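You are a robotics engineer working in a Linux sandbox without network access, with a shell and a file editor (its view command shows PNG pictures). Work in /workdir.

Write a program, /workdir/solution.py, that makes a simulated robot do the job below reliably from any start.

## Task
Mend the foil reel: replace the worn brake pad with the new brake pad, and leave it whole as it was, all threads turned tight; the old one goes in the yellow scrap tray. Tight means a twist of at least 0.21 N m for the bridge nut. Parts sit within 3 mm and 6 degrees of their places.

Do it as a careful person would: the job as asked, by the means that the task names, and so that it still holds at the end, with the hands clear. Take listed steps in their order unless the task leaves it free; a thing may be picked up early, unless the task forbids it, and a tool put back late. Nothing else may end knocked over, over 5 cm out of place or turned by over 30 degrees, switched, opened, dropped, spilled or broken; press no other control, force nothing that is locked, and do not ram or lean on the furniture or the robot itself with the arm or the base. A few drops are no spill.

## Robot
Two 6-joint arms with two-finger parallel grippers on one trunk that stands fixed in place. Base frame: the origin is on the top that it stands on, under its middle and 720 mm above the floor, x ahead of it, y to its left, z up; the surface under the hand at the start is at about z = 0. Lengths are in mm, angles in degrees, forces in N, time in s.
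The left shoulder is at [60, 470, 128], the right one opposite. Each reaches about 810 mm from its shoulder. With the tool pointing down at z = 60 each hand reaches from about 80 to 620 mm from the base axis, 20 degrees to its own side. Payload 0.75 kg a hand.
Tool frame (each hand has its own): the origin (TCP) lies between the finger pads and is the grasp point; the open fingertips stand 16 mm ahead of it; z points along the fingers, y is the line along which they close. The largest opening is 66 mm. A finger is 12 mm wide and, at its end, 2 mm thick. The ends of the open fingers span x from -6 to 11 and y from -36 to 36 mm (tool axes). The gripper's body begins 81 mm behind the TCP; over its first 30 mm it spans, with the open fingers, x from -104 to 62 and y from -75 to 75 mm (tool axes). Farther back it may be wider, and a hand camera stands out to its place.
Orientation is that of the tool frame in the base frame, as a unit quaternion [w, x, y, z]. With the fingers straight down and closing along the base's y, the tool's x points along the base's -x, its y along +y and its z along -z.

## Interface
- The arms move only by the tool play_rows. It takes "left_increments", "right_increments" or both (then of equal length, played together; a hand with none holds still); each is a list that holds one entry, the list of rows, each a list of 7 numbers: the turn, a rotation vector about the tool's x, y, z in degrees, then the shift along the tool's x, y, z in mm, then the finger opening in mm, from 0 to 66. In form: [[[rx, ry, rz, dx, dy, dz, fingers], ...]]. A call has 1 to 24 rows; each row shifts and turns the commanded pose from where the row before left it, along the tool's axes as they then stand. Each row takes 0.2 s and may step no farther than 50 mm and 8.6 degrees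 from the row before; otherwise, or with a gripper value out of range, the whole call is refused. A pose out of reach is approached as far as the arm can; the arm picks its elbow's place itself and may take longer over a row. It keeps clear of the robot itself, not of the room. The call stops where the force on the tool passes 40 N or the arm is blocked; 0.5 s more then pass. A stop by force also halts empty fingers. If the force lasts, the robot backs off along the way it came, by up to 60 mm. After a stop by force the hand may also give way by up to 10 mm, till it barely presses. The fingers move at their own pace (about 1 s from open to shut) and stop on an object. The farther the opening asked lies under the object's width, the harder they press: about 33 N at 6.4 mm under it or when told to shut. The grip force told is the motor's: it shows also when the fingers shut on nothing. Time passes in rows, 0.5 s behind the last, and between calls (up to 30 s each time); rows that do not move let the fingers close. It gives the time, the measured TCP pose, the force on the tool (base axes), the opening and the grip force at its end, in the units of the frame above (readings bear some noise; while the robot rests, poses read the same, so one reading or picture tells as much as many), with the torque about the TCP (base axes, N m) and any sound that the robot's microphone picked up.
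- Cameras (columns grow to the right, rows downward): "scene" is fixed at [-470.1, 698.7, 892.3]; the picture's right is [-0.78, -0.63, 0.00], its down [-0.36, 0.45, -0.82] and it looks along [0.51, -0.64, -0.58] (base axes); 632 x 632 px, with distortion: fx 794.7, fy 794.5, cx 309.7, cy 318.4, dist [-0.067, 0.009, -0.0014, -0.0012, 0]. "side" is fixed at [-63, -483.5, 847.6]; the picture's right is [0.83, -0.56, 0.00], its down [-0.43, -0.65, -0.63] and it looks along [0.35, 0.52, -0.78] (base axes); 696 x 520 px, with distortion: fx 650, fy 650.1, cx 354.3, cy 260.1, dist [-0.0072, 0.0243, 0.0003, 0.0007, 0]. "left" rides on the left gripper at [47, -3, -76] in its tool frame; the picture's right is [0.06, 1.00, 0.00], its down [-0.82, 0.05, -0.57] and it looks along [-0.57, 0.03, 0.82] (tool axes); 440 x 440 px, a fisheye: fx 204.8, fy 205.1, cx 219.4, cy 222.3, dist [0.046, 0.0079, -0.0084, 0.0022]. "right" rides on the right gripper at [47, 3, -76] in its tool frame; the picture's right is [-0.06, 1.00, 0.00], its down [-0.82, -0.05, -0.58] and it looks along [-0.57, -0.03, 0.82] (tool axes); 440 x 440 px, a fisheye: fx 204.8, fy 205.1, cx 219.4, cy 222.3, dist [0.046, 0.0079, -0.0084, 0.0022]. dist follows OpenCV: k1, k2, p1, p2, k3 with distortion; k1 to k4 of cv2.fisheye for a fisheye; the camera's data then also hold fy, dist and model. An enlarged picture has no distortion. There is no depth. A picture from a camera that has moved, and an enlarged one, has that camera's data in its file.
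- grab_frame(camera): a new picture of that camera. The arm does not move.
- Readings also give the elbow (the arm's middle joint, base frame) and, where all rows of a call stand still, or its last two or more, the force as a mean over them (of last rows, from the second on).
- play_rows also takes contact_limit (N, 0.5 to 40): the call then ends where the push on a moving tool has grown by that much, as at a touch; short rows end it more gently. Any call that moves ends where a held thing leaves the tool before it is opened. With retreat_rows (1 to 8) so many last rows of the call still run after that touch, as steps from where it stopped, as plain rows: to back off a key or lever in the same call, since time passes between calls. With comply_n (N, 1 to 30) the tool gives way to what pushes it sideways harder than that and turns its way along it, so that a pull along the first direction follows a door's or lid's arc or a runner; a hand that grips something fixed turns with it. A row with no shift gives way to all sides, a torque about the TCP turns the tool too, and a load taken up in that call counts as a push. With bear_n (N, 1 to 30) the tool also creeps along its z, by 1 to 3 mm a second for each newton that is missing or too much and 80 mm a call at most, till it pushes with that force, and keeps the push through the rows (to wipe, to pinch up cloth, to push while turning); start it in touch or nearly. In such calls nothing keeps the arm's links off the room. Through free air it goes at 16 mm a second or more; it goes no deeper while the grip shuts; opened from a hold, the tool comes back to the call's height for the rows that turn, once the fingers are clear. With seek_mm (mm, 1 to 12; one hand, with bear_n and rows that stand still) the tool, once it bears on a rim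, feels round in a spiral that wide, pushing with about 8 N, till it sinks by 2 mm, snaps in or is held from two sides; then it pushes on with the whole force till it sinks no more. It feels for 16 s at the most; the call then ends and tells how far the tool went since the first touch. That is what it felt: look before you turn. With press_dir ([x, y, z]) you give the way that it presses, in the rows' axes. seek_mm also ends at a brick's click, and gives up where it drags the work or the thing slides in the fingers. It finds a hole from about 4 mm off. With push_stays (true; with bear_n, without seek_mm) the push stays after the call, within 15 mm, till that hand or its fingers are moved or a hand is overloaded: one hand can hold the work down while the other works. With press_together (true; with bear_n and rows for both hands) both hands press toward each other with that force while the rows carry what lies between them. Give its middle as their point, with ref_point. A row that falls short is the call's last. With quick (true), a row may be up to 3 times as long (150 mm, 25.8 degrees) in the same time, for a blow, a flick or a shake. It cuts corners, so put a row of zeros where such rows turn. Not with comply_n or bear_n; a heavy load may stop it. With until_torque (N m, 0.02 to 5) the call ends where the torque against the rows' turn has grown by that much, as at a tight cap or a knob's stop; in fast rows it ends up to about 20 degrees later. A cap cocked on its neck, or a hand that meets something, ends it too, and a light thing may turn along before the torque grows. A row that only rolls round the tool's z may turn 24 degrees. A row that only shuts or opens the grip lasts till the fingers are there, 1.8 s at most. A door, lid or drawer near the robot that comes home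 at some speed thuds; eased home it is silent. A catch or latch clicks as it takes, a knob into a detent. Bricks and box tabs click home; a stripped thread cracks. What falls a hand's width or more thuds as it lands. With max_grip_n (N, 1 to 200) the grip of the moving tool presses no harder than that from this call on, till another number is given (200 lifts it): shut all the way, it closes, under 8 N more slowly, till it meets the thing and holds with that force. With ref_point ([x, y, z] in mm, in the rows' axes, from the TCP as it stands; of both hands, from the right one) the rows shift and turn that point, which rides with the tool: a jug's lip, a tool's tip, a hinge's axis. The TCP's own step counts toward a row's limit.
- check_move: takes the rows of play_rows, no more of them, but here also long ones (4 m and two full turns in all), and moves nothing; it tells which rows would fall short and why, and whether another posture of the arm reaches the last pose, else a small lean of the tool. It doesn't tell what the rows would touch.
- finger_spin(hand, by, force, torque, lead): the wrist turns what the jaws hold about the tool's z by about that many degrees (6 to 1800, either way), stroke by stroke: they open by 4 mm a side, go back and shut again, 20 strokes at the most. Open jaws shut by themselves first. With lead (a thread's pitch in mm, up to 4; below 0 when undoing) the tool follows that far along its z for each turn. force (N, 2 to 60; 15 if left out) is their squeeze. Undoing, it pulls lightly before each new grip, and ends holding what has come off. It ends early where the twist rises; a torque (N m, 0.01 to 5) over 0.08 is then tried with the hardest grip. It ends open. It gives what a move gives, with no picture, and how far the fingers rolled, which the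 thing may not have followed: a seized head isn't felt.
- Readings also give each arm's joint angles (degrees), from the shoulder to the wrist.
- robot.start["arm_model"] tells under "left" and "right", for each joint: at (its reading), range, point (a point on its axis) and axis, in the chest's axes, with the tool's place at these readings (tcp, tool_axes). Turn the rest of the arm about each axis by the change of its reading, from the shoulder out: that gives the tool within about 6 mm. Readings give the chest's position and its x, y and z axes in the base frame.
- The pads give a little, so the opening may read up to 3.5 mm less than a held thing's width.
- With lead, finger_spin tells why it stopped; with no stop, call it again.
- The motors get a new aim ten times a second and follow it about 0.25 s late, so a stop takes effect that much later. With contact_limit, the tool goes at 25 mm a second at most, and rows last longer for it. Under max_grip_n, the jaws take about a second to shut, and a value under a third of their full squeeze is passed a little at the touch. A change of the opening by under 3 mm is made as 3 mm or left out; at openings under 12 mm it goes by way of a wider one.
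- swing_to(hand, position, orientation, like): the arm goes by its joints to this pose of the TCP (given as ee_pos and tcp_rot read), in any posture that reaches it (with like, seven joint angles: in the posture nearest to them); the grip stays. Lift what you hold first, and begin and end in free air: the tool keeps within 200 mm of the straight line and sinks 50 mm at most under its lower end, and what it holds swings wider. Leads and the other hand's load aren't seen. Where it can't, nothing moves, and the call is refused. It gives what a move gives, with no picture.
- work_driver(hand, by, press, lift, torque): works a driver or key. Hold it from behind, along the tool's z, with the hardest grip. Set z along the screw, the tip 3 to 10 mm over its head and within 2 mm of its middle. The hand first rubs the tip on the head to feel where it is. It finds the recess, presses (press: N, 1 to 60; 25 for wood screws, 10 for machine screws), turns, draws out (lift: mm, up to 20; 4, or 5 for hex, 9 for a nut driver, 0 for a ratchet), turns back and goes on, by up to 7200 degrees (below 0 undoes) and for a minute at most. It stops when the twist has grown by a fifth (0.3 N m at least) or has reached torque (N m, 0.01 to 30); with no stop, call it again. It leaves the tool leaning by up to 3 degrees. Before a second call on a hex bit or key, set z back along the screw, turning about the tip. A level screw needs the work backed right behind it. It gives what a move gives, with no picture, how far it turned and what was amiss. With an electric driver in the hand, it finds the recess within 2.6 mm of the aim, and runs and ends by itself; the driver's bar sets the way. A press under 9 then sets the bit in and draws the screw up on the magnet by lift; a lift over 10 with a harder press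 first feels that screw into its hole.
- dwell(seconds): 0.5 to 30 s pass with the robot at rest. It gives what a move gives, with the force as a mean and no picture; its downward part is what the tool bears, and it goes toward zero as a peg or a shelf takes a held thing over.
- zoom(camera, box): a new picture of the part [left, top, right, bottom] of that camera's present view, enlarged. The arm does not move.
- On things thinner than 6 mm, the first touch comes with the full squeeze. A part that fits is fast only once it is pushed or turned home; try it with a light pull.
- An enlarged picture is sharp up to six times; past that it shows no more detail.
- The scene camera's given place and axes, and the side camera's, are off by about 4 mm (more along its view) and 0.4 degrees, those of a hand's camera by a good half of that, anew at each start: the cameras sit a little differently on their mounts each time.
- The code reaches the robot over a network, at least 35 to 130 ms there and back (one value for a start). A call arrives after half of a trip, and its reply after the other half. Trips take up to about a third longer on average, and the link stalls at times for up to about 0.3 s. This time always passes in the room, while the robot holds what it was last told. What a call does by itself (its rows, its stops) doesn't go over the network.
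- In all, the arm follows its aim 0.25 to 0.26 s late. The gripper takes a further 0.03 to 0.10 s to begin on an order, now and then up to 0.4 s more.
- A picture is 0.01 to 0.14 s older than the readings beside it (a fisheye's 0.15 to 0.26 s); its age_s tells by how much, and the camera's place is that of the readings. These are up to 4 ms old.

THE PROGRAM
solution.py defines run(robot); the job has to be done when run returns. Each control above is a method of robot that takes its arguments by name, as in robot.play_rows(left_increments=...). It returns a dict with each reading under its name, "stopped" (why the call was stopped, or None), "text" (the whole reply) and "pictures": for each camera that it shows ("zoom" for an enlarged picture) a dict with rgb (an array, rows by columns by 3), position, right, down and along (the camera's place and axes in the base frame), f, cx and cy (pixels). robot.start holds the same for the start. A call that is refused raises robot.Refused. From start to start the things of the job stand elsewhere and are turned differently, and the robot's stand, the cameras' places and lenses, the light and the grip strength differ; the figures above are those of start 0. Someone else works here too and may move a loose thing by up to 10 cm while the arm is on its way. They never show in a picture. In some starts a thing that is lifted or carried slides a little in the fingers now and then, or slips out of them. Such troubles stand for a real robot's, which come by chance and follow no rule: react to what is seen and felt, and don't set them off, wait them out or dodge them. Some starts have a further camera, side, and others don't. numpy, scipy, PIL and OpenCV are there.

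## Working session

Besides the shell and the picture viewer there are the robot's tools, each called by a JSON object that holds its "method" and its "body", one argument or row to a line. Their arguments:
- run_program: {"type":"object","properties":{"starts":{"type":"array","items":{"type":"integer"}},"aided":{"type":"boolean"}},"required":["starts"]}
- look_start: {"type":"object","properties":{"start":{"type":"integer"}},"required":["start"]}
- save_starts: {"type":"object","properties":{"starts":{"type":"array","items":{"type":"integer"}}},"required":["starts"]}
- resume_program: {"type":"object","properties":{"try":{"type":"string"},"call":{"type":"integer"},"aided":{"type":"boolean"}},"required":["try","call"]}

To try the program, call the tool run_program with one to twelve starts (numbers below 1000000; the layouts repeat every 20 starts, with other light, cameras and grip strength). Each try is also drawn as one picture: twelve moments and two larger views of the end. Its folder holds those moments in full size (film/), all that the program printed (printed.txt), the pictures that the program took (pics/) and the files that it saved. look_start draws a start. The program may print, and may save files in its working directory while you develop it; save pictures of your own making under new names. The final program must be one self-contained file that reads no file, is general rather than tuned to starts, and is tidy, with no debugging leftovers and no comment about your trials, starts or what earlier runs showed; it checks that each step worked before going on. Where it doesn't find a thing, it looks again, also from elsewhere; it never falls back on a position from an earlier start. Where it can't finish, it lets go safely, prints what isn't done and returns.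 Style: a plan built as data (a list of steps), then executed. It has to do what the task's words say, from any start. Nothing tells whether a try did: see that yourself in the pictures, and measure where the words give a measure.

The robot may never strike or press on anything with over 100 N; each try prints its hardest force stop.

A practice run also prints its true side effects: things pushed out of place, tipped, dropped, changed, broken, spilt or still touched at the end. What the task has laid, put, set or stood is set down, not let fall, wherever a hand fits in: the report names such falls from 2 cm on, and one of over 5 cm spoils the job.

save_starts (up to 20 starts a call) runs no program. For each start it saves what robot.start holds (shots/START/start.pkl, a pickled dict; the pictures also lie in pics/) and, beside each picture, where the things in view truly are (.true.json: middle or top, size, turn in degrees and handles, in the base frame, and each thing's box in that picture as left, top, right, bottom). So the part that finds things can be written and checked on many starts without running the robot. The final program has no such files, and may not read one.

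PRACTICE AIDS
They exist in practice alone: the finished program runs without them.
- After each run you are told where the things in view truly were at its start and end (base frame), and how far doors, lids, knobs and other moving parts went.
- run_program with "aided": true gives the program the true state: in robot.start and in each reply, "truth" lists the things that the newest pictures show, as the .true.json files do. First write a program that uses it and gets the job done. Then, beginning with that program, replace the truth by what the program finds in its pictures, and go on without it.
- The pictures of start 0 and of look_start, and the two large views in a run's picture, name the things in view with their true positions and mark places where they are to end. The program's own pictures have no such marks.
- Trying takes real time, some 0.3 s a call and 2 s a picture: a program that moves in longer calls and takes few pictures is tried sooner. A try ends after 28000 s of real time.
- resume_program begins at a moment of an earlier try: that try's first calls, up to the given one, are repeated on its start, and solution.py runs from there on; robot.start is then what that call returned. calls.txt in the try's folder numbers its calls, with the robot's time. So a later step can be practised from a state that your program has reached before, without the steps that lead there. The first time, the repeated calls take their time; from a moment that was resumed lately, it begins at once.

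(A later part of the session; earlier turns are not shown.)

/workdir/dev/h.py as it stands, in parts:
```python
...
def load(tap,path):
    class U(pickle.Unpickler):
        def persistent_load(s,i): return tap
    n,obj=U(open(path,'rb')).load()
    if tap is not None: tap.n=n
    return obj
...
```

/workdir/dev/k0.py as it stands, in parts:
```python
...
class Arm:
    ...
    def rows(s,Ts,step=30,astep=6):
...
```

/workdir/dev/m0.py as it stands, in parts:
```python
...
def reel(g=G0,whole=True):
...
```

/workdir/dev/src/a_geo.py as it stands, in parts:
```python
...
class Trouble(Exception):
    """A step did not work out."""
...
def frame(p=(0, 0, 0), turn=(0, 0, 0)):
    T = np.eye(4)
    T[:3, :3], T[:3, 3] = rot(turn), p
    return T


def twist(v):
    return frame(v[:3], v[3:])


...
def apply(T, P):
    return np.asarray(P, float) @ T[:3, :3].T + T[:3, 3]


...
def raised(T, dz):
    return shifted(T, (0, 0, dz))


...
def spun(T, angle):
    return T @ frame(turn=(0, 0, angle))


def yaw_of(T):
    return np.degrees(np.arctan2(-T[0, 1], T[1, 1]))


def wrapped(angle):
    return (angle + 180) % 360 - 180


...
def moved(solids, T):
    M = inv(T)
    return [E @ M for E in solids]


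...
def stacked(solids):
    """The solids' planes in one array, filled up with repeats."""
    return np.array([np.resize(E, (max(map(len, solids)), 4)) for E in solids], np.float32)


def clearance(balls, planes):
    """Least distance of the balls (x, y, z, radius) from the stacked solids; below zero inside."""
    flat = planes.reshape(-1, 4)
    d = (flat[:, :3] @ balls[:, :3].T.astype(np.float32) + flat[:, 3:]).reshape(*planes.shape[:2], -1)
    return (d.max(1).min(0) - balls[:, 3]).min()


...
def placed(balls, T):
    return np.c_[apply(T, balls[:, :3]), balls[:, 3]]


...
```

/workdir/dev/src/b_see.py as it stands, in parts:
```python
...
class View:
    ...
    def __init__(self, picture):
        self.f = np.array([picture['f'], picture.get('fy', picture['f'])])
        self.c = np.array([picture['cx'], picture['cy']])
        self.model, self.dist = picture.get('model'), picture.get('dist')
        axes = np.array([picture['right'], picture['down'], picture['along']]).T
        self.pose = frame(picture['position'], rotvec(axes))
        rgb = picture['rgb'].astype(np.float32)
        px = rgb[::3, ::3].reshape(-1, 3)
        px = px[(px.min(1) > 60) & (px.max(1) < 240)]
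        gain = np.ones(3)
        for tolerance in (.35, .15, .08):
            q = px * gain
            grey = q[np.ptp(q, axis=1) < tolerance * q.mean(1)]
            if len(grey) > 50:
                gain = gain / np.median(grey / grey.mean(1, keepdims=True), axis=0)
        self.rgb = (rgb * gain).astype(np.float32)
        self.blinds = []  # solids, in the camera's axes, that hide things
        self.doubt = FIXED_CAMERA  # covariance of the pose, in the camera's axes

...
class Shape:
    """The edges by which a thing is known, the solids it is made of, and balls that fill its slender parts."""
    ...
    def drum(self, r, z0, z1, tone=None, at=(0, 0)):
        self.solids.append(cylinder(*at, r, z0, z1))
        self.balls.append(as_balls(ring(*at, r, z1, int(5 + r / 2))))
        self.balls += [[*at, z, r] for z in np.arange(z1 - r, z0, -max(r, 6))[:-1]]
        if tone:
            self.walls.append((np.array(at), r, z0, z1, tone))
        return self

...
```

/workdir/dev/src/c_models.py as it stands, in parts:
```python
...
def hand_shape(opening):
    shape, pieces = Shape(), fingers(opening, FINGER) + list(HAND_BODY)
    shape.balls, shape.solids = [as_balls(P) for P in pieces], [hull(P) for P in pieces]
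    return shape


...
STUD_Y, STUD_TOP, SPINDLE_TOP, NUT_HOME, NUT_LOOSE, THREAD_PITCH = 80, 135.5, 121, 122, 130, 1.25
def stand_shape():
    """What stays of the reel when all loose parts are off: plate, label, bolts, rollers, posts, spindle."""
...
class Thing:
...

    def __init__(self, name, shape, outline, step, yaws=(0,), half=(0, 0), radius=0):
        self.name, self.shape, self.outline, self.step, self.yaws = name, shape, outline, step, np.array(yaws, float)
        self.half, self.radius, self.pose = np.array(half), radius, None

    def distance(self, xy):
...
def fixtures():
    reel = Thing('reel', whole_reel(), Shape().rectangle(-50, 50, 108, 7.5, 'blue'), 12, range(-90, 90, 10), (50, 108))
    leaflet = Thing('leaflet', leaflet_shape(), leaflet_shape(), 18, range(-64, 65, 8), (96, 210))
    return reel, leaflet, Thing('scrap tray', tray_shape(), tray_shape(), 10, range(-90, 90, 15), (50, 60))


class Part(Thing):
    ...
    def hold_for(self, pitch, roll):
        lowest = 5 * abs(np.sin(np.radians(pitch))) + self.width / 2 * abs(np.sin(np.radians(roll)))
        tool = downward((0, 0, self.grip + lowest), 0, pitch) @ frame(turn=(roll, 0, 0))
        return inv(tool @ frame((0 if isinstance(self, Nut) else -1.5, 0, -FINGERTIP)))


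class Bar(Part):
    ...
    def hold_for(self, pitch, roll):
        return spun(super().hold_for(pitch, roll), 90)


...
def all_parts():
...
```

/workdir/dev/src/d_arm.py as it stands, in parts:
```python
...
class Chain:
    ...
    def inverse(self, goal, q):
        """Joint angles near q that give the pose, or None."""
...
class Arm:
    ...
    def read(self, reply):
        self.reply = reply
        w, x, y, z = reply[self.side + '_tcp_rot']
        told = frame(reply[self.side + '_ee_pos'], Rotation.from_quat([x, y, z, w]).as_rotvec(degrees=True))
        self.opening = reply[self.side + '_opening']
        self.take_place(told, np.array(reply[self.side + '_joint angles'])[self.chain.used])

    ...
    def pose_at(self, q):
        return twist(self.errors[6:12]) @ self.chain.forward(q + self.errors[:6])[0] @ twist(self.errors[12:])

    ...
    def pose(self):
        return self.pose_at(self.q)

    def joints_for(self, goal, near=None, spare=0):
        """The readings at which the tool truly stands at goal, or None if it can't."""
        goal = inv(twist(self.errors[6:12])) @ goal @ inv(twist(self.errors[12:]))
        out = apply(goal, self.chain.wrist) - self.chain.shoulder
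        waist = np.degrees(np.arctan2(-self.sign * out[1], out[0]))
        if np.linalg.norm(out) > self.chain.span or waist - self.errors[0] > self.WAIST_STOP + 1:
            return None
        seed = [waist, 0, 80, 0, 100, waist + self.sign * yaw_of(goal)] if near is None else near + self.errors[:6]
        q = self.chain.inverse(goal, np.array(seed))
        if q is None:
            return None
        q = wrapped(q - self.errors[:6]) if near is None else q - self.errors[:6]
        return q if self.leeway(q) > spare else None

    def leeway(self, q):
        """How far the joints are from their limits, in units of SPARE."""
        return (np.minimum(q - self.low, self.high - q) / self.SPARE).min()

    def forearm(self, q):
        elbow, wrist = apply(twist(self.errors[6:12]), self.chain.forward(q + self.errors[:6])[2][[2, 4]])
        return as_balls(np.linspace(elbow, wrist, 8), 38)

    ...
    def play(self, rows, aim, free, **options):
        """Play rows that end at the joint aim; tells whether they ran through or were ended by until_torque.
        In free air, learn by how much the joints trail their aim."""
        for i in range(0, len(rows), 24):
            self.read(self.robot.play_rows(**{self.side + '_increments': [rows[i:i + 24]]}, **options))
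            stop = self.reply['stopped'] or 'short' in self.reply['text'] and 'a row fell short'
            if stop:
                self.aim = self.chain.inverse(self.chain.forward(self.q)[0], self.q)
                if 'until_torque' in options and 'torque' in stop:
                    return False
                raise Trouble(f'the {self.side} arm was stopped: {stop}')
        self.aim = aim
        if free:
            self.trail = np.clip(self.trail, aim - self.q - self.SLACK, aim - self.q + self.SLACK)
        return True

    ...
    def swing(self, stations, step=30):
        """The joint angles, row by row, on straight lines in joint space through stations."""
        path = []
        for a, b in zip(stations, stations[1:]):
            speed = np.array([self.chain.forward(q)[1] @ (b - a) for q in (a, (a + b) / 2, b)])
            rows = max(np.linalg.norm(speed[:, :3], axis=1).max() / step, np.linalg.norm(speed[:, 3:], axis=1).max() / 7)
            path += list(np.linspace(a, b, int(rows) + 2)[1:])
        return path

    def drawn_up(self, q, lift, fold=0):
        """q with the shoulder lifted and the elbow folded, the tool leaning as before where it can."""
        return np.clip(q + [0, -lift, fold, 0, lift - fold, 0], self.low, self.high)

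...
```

```bash
cd /workdir; python - <<'E'
p='dev/src/d_arm.py'; s=open(p).read()
old=s[s.index("            stop = self.reply['stopped'] or"):s.index("        self.aim = aim\n        if free")]
new='''            stop = self.reply['stopped']
            if stop:
                self.aim = self.q
                if 'torque grew' in stop:
                    return False
                raise Trouble(f'the {self.side} arm was {stop.split(";")[0]}')
            if 'out of reach' in self.reply['text']:
                self.aim = self.q + self.trail
                raise Trouble(f'the {self.side} arm fell short')
'''
s=s.replace(old,new); open(p,'w').write(s)
E
cat > dev/src/e_plan.py <<'E'


# ---------------------------------------------------------------- what stands where, and the ways round it

OVER_REEL, OVER_TABLE, TRAY_FLOOR = 150, 70, 4

# A place for a part, the tool's pose that has it there, and the joint angles when it is raised by lift.
Stance = collections.namedtuple('Stance', 'cost arm place tool lift hover')


class Bulk:
    """Shapes at their poses, each grown by its own margin."""

    def __init__(self, items):
        self.balls = np.vstack([placed(np.vstack(shape.balls), T) + [0, 0, 0, margin]
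                                for shape, T, margin in items if shape.balls])
        self.planes = stacked([E - [0, 0, 0, margin] for shape, T, margin in items for E in moved(shape.solids, T)])

    def room(self, other, T):
        """The distance that is left to other, which stands at T."""
        return min(clearance(placed(other.balls, T), self.planes), clearance(placed(self.balls, inv(T)), other.planes))


def hand_bulk(opening, load=None):
    return Bulk([(hand_shape(opening), np.eye(4), 0)] + ([(load.shape, load.hold, 0)] if load else []))


class Bench:
    """What is known of the things on the table, and how the arms can get at them."""

    def __init__(self, arms):
        self.arms, self.stand, self.parts = arms, stand_shape(), all_parts()
        self.reel, self.leaflet, self.tray = fixtures()
        self.failed = []  # tool poses that came to nothing

    def things(self, but=None):
        """All whose place is known, except what is held."""
        parts = [part for part in self.parts.values() if part.where in ('reel', 'table', 'tray')]
        return [thing for thing in (self.reel, self.leaflet, self.tray, *parts)
                if thing.pose is not None and thing is not but]

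    def shapes(self, but=None):
        """Each thing's shape and pose, and the margin that the hands keep to it."""
        return [(self.stand, thing.pose, 2) if thing is self.reel else (thing.shape, thing.pose, thing.margin)
                for thing in self.things(but)]

    def obstacles(self, arm, but=None, table=-3):
        room = Shape().drum(62, 0, 85).drum(45, 85, 450).drum(115, 0, 130, at=arm.chain.shoulder[:2])
        back = 560 if self.leaflet.pose is None else max(560, self.leaflet.pose[0, 3] + 100)
        other_hand = np.sort([-arm.sign * 260, -arm.sign * 600])
        room.solids += [box((-999, -999, -99), (999, 999, table)), box((back, -999, 0), (1999, 999, 999)),
                        box((0, other_hand[0], 180), (380, other_hand[1], 600))]
        return Bulk([(room, np.eye(4), 0)] + self.shapes(but))

    def blind(self, view, but=None, arm=None):
        """Tell a view what hides things in it."""
        shapes = [(shape, T) for shape, T, _ in self.shapes(but)]
        if arm and arm.load and arm.load is not but:
            shapes.append((arm.load.shape, arm.pose @ arm.load.hold))
        view.blinds = view.own_blinds + [E for shape, T in shapes for E in moved(shape.solids, inv(view.pose) @ T)]
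        return view

    # -- places

    def seat(self, part):
        return self.reel.pose @ part.seat

    def places(self, part, where, near):
        """Poses for a part on the reel, in the tray or on the table, each with a cost, the cheapest first."""
        if where == 'reel':
            return [(0, self.seat(part))]
        if where == 'tray':
            return [(np.hypot(x, y) / 4, self.tray.pose @ frame((x, y, TRAY_FLOOR)))
                    for x, y in sorted(itertools.product((0, 9, -9), (0, 18, -18)), key=np.linalg.norm)]
        grid = np.stack(np.meshgrid(np.arange(120., 401, 20), np.arange(-420., 421, 20)), -1).reshape(-1, 2)
        spots = []
        for yaw in part.yaws[::5]:
            covered = grid[:, None] + np.linspace(-part.half, part.half, 7) @ rot((0, 0, yaw))[:2, :2].T
            spaces = [np.linalg.norm(covered - arm.chain.shoulder[:2], axis=2).min(1) - 150 for arm in self.arms]
            spaces += [np.linalg.norm(covered, axis=2).min(1) - 70]
            spaces += [thing.distance(covered).min(1) for thing in self.things(part)]
            space = np.min(spaces, 0) - part.radius
            cost = np.linalg.norm(grid - near[:2, 3], axis=1) / 40 + np.maximum(0, 70 - space) / 4
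            spots += [(c, frame((*xy, 0), (0, 0, yaw))) for c, xy in zip(cost[space > 30], grid[space > 30])]
        return sorted(spots, key=lambda spot: spot[0])

    def lift_at(self, part, place):
        by_the_reel = self.reel.distance(place[:2, 3]) < 25 + part.radius
        return max(25, (OVER_REEL if by_the_reel else OVER_TABLE) - place[2, 3])

    # -- stances

    def stances(self, arm, part, hold, place, obstacles, spins, give=0):
        """The turns of place at which the arm can come from above with that hold. give eats into the margins."""
        hand, lift = hand_bulk(part.open), self.lift_at(part, place)
        for spin in spins:
            tool = spun(place, spin) @ inv(hold)
            if not (arm.may_reach(tool) and arm.may_reach(raised(tool, lift))):
                continue
            room = np.inf
            for height in np.arange(0, lift, 14):
                room = min(room, obstacles.room(hand, raised(tool, height)))
                if room < -give:
                    break
            q = None if room < -give else arm.joints_for(tool, None, 1 - give / 3)
            hover = None if q is None else arm.joints_for(raised(tool, lift), q, 1 - give / 3)
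            if hover is None or clearance(arm.forearm(q), obstacles.planes) < 0:
                continue
            cost = max(0, 6 - room) + 2 * max(0, 3 - min(arm.leeway(q), arm.leeway(hover)))
            cost += 20 * sum(np.abs(gap(tool, T)).max() < 15 for T in self.failed)
            yield Stance(cost, arm, spun(place, spin), tool, lift, hover)

    def putting(self, arm, part, hold, places, give=0):
        """The cheapest stance for putting a part down. On the reel, it had best be turned as it was."""
        obstacles, best = self.obstacles(arm, part), None
        for cost, place in places:
            if best and cost + 1 > best.cost:
                break
            for stance in self.stances(arm, part, hold, place, obstacles, part.spins, give):
                turned = abs(yaw_of(inv(place) @ stance.place)) > 1
                stance = stance._replace(cost=stance.cost + cost + 1.5 * turned * (place[2, 3] > TRAY_FLOOR + 1))
                best = stance if best is None or stance.cost < best.cost else best
                if best.cost < cost + .5:
                    break
        return best

    def taking(self, part, start, places):
        """The cheapest stance for taking a part at start with a hold that also serves at one of places."""
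        best, obstacles = None, [self.obstacles(arm, part) for arm in self.arms]
        for (pitch, roll), (arm, around) in itertools.product(part.leans, zip(self.arms, obstacles)):
            hold, effort = part.hold_for(pitch, roll), abs(pitch) / 3 + 2 * abs(roll)
            if best and effort + places[0][0] >= best.cost:
                break
            takes = list(self.stances(arm, part, hold, start, around, part.spins))
            put = takes and self.putting(arm, part, hold, places)
            if put:
                take = min(takes, key=lambda take: take.cost + 1.5 * (abs(yaw_of(inv(start) @ take.place @ inv(put.place) @ places[0][1])) > 1))
                take = take._replace(cost=take.cost + put.cost + effort)
                best = take if best is None or take.cost < best.cost else best
        return best

    def relay(self, part, where):
        """A spot on the table that a part can be taken to, and from there on to where."""
        goals = self.places(part, where, part.pose)
        tried = []
        for _, spot in self.places(part, 'table', goals[0][1]):
            if len(tried) < 12 and all(np.linalg.norm(gap(spot, T)[:3]) > 55 for T in tried):
                tried.append(spot)
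                if self.taking(part, part.pose, [(0, spot)]) and self.taking(part, spot, goals):
                    return [(0, spot)]
        raise Trouble(f'there is no way to bring the {part.name} to the {where}')

    def sweep(self, nut):
        """The stances of the widest stroke that a hand can make round a nut on its stud, in anticlockwise order."""
        place, best = raised(self.seat(nut), NUT_HOME - NUT_LOOSE), (0, [])
        for (pitch, _), arm in itertools.product(nut.leans, self.arms):
            if best[0] > (330 if pitch == 0 else 160) - 2 * abs(pitch):
                break
            run, hold = [], nut.hold_for(pitch, 0)
            stances = list(self.stances(arm, nut, hold, place, self.obstacles(arm, nut), range(-180, 180, 10)))
            for stance in stances * 2:
                joined = run and stance.cost < 20 and 0 < arm.sign * (stance.hover[5] - run[-1].hover[5]) < 16
                run = run + [stance] if joined else [stance]
                merit = 10 * (len(run) - 1) - 2 * abs(pitch) - np.mean([stance.cost for stance in run])
                best = max(best, (merit, run), key=lambda pair: pair[0])
        if len(best[1]) < 5:
            raise Trouble(f'no hand can turn the {nut.name}')
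        return best[1]

    # -- ways

    def way(self, arm, goal):
        """Joint angles, row by row, that lead the arm and its load to goal clear of all things."""
        obstacles, hand = self.obstacles(arm, table=30), hand_bulk(max(arm.grip, round(arm.opening)), arm.load)

        def room(q):
            return min(obstacles.room(hand, arm.pose_at(q)), clearance(arm.forearm(q), obstacles.planes))

        ends = [(arm.pose_at(q), room(q) - 1.5) for q in (arm.q, goal)]

        def needed(q):
            T = arm.pose_at(q)
            return min(14, *(at_end + np.linalg.norm(gap(T, end)[:3]) / 5 for end, at_end in ends))

        @functools.lru_cache(None)
        def clear(a, b):
            return all(room(q) > needed(q) for q in arm.swing([np.array(a), np.array(b)], 15))

        lifts = ((0, 0), (5, 0), (10, 0), (17, 0), (26, 0), (20, 25), (36, 0), (40, 40))
        pairs = sorted(itertools.product(lifts, lifts), key=np.sum)
        for detour, (up, down) in itertools.product(([], [arm.drawn_up(arm.home, 10)]), pairs):
            stations = [arm.q, arm.drawn_up(arm.q, *up), *detour, arm.drawn_up(goal, *down), goal]
            if all(clear(tuple(a), tuple(b)) for a, b in zip(stations, stations[1:])):
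                log('way', up, down, len(detour), [round(e[1], 1) for e in ends])  #D
                return arm.swing(stations)
        raise Trouble(f'the {arm.side} arm has no free way')
E
python - <<'E'
p='/workdir/dev/src/d_arm.py'; s=open(p).read()
old=s[s.index("    def joints_for("):s.index("    def leeway(")]
new='''    def waist_for(self, goal):
        """The first joint's angle for a pose, and the wrist's distance from the shoulder."""
        out = apply(inv(twist(self.errors[6:12])) @ goal, self.chain.wrist) - self.chain.shoulder
        return np.degrees(np.arctan2(-self.sign * out[1], out[0])) - self.errors[0], np.linalg.norm(out)

    def may_reach(self, goal):
        waist, distance = self.waist_for(goal)
        return waist < self.WAIST_STOP and distance < self.chain.span - 4

    def joints_for(self, goal, near=None, spare=0):
        """The readings at which the tool truly stands at goal, or None if it can't."""
        waist = self.waist_for(goal)[0]
        seed = np.array([waist, 0, 80, 0, 100, waist + self.sign * yaw_of(goal)]) if near is None else near
        q = self.chain.inverse(inv(twist(self.errors[6:12])) @ goal @ inv(twist(self.errors[12:])), seed + self.errors[:6])
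        if q is None:
            return None
        q = wrapped(q - self.errors[:6]) if near is None else q - self.errors[:6]
        return q if self.leeway(q) > spare else None

'''
s=s.replace(old,new)
s=s.replace("        self.blinds = []","XX")
s=s.replace('''            rows = max(np.linalg.norm(speed[:, :3], axis=1).max() / step, np.linalg.norm(speed[:, 3:], axis=1).max() / 7)
            path += list(np.linspace(a, b, int(rows) + 2)[1:])''','''            rows = np.linalg.norm(speed.reshape(3, 2, 3), axis=2) / [step, 7]
            path += list(np.linspace(a, b, int(np.ceil(rows.max())) + 1)[1:])''')
s=s.replace('''        path = []
        for a, b in zip(stations, stations[1:]):''','''        path = [stations[0]]
        for a, b in zip(stations, stations[1:]):''')
open(p,'w').write(s)
p='/workdir/dev/src/b_see.py'; s=open(p).read()
s=s.replace("        self.blinds = []  # solids, in the camera's axes, that hide things","        self.blinds = self.own_blinds = []  # solids, in the camera's axes, that hide things: all, and the hand's own")
open(p,'w').write(s)
p='/workdir/dev/src/c_models.py'; s=open(p).read()
s=s.replace("half=(0, 0), radius=0):\n","half=(0, 0), radius=0, margin=4):\n")
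s=s.replace("        self.half, self.radius, self.pose = np.array(half), radius, None\n","        self.half, self.radius, self.margin, self.pose = np.array(half), radius, margin, None\n")
s=s.replace("range(-64, 65, 8), (96, 210))","range(-64, 65, 8), (96, 210), margin=10)")
open(p,'w').write(s)
E
sed -n '/^class Thing/,/^class Bar/p' dev/src/c_models.py
```

```text
class Thing:
    """Something on the table. A search for it goes by its outline, in steps of the given length and over
    the given yaws. Its footprint is a rectangle (half) grown by radius."""

    def __init__(self, name, shape, outline, step, yaws=(0,), half=(0, 0), radius=0, margin=4):
        self.name, self.shape, self.outline, self.step, self.yaws = name, shape, outline, step, np.array(yaws, float)
        self.half, self.radius, self.margin, self.pose = np.array(half), radius, margin, None

    def distance(self, xy):
        local = (xy - self.pose[:2, 3]) @ self.pose[:2, :2]
        return np.linalg.norm(np.maximum(np.abs(local) - self.half, 0), axis=-1) - self.radius


def fixtures():
    reel = Thing('reel', whole_reel(), Shape().rectangle(-50, 50, 108, 7.5, 'blue'), 12, range(-90, 90, 10), (50, 108))
    leaflet = Thing('leaflet', leaflet_shape(), leaflet_shape(), 18, range(-64, 65, 8), (96, 210), margin=10)
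    return reel, leaflet, Thing('scrap tray', tray_shape(), tray_shape(), 10, range(-90, 90, 15), (50, 60))


class Part(Thing):
    """A loose part of the reel, with its origin under its middle. seat is its place in the reel's frame, mouth the
    height of the tip that it slides onto, width what the fingers span, grip their tips' height over its bottom."""

    spins = sorted(range(-180, 180, 10), key=abs)
    leans = [(pitch, 0) for pitch in (0, 8, -8, 14, -14, 17, -17, 21, -21, 26, -26, 32, -32, 38, -38)]

    def __init__(self, name, shape, outline, radius, height, seat, width, grip, mouth=SPINDLE_TOP, spare=16):
        super().__init__(name, shape, outline, max(3, radius / 5), radius=radius)
        self.height, self.seat, self.width, self.grip, self.mouth = height, frame(seat), width, grip, mouth
        self.open = min(FULL_OPEN, width + spare)
        self.where = None  # 'reel', 'table', 'tray' or 'hand', once it is known
        self.hold = None   # its pose in the frame of the tool that holds it

    def hold_for(self, pitch, roll):
        lowest = 5 * abs(np.sin(np.radians(pitch))) + self.width / 2 * abs(np.sin(np.radians(roll)))
        tool = downward((0, 0, self.grip + lowest), 0, pitch) @ frame(turn=(roll, 0, 0))
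        return inv(tool @ frame((0 if isinstance(self, Nut) else -1.5, 0, -FINGERTIP)))


class Bar(Part):
```

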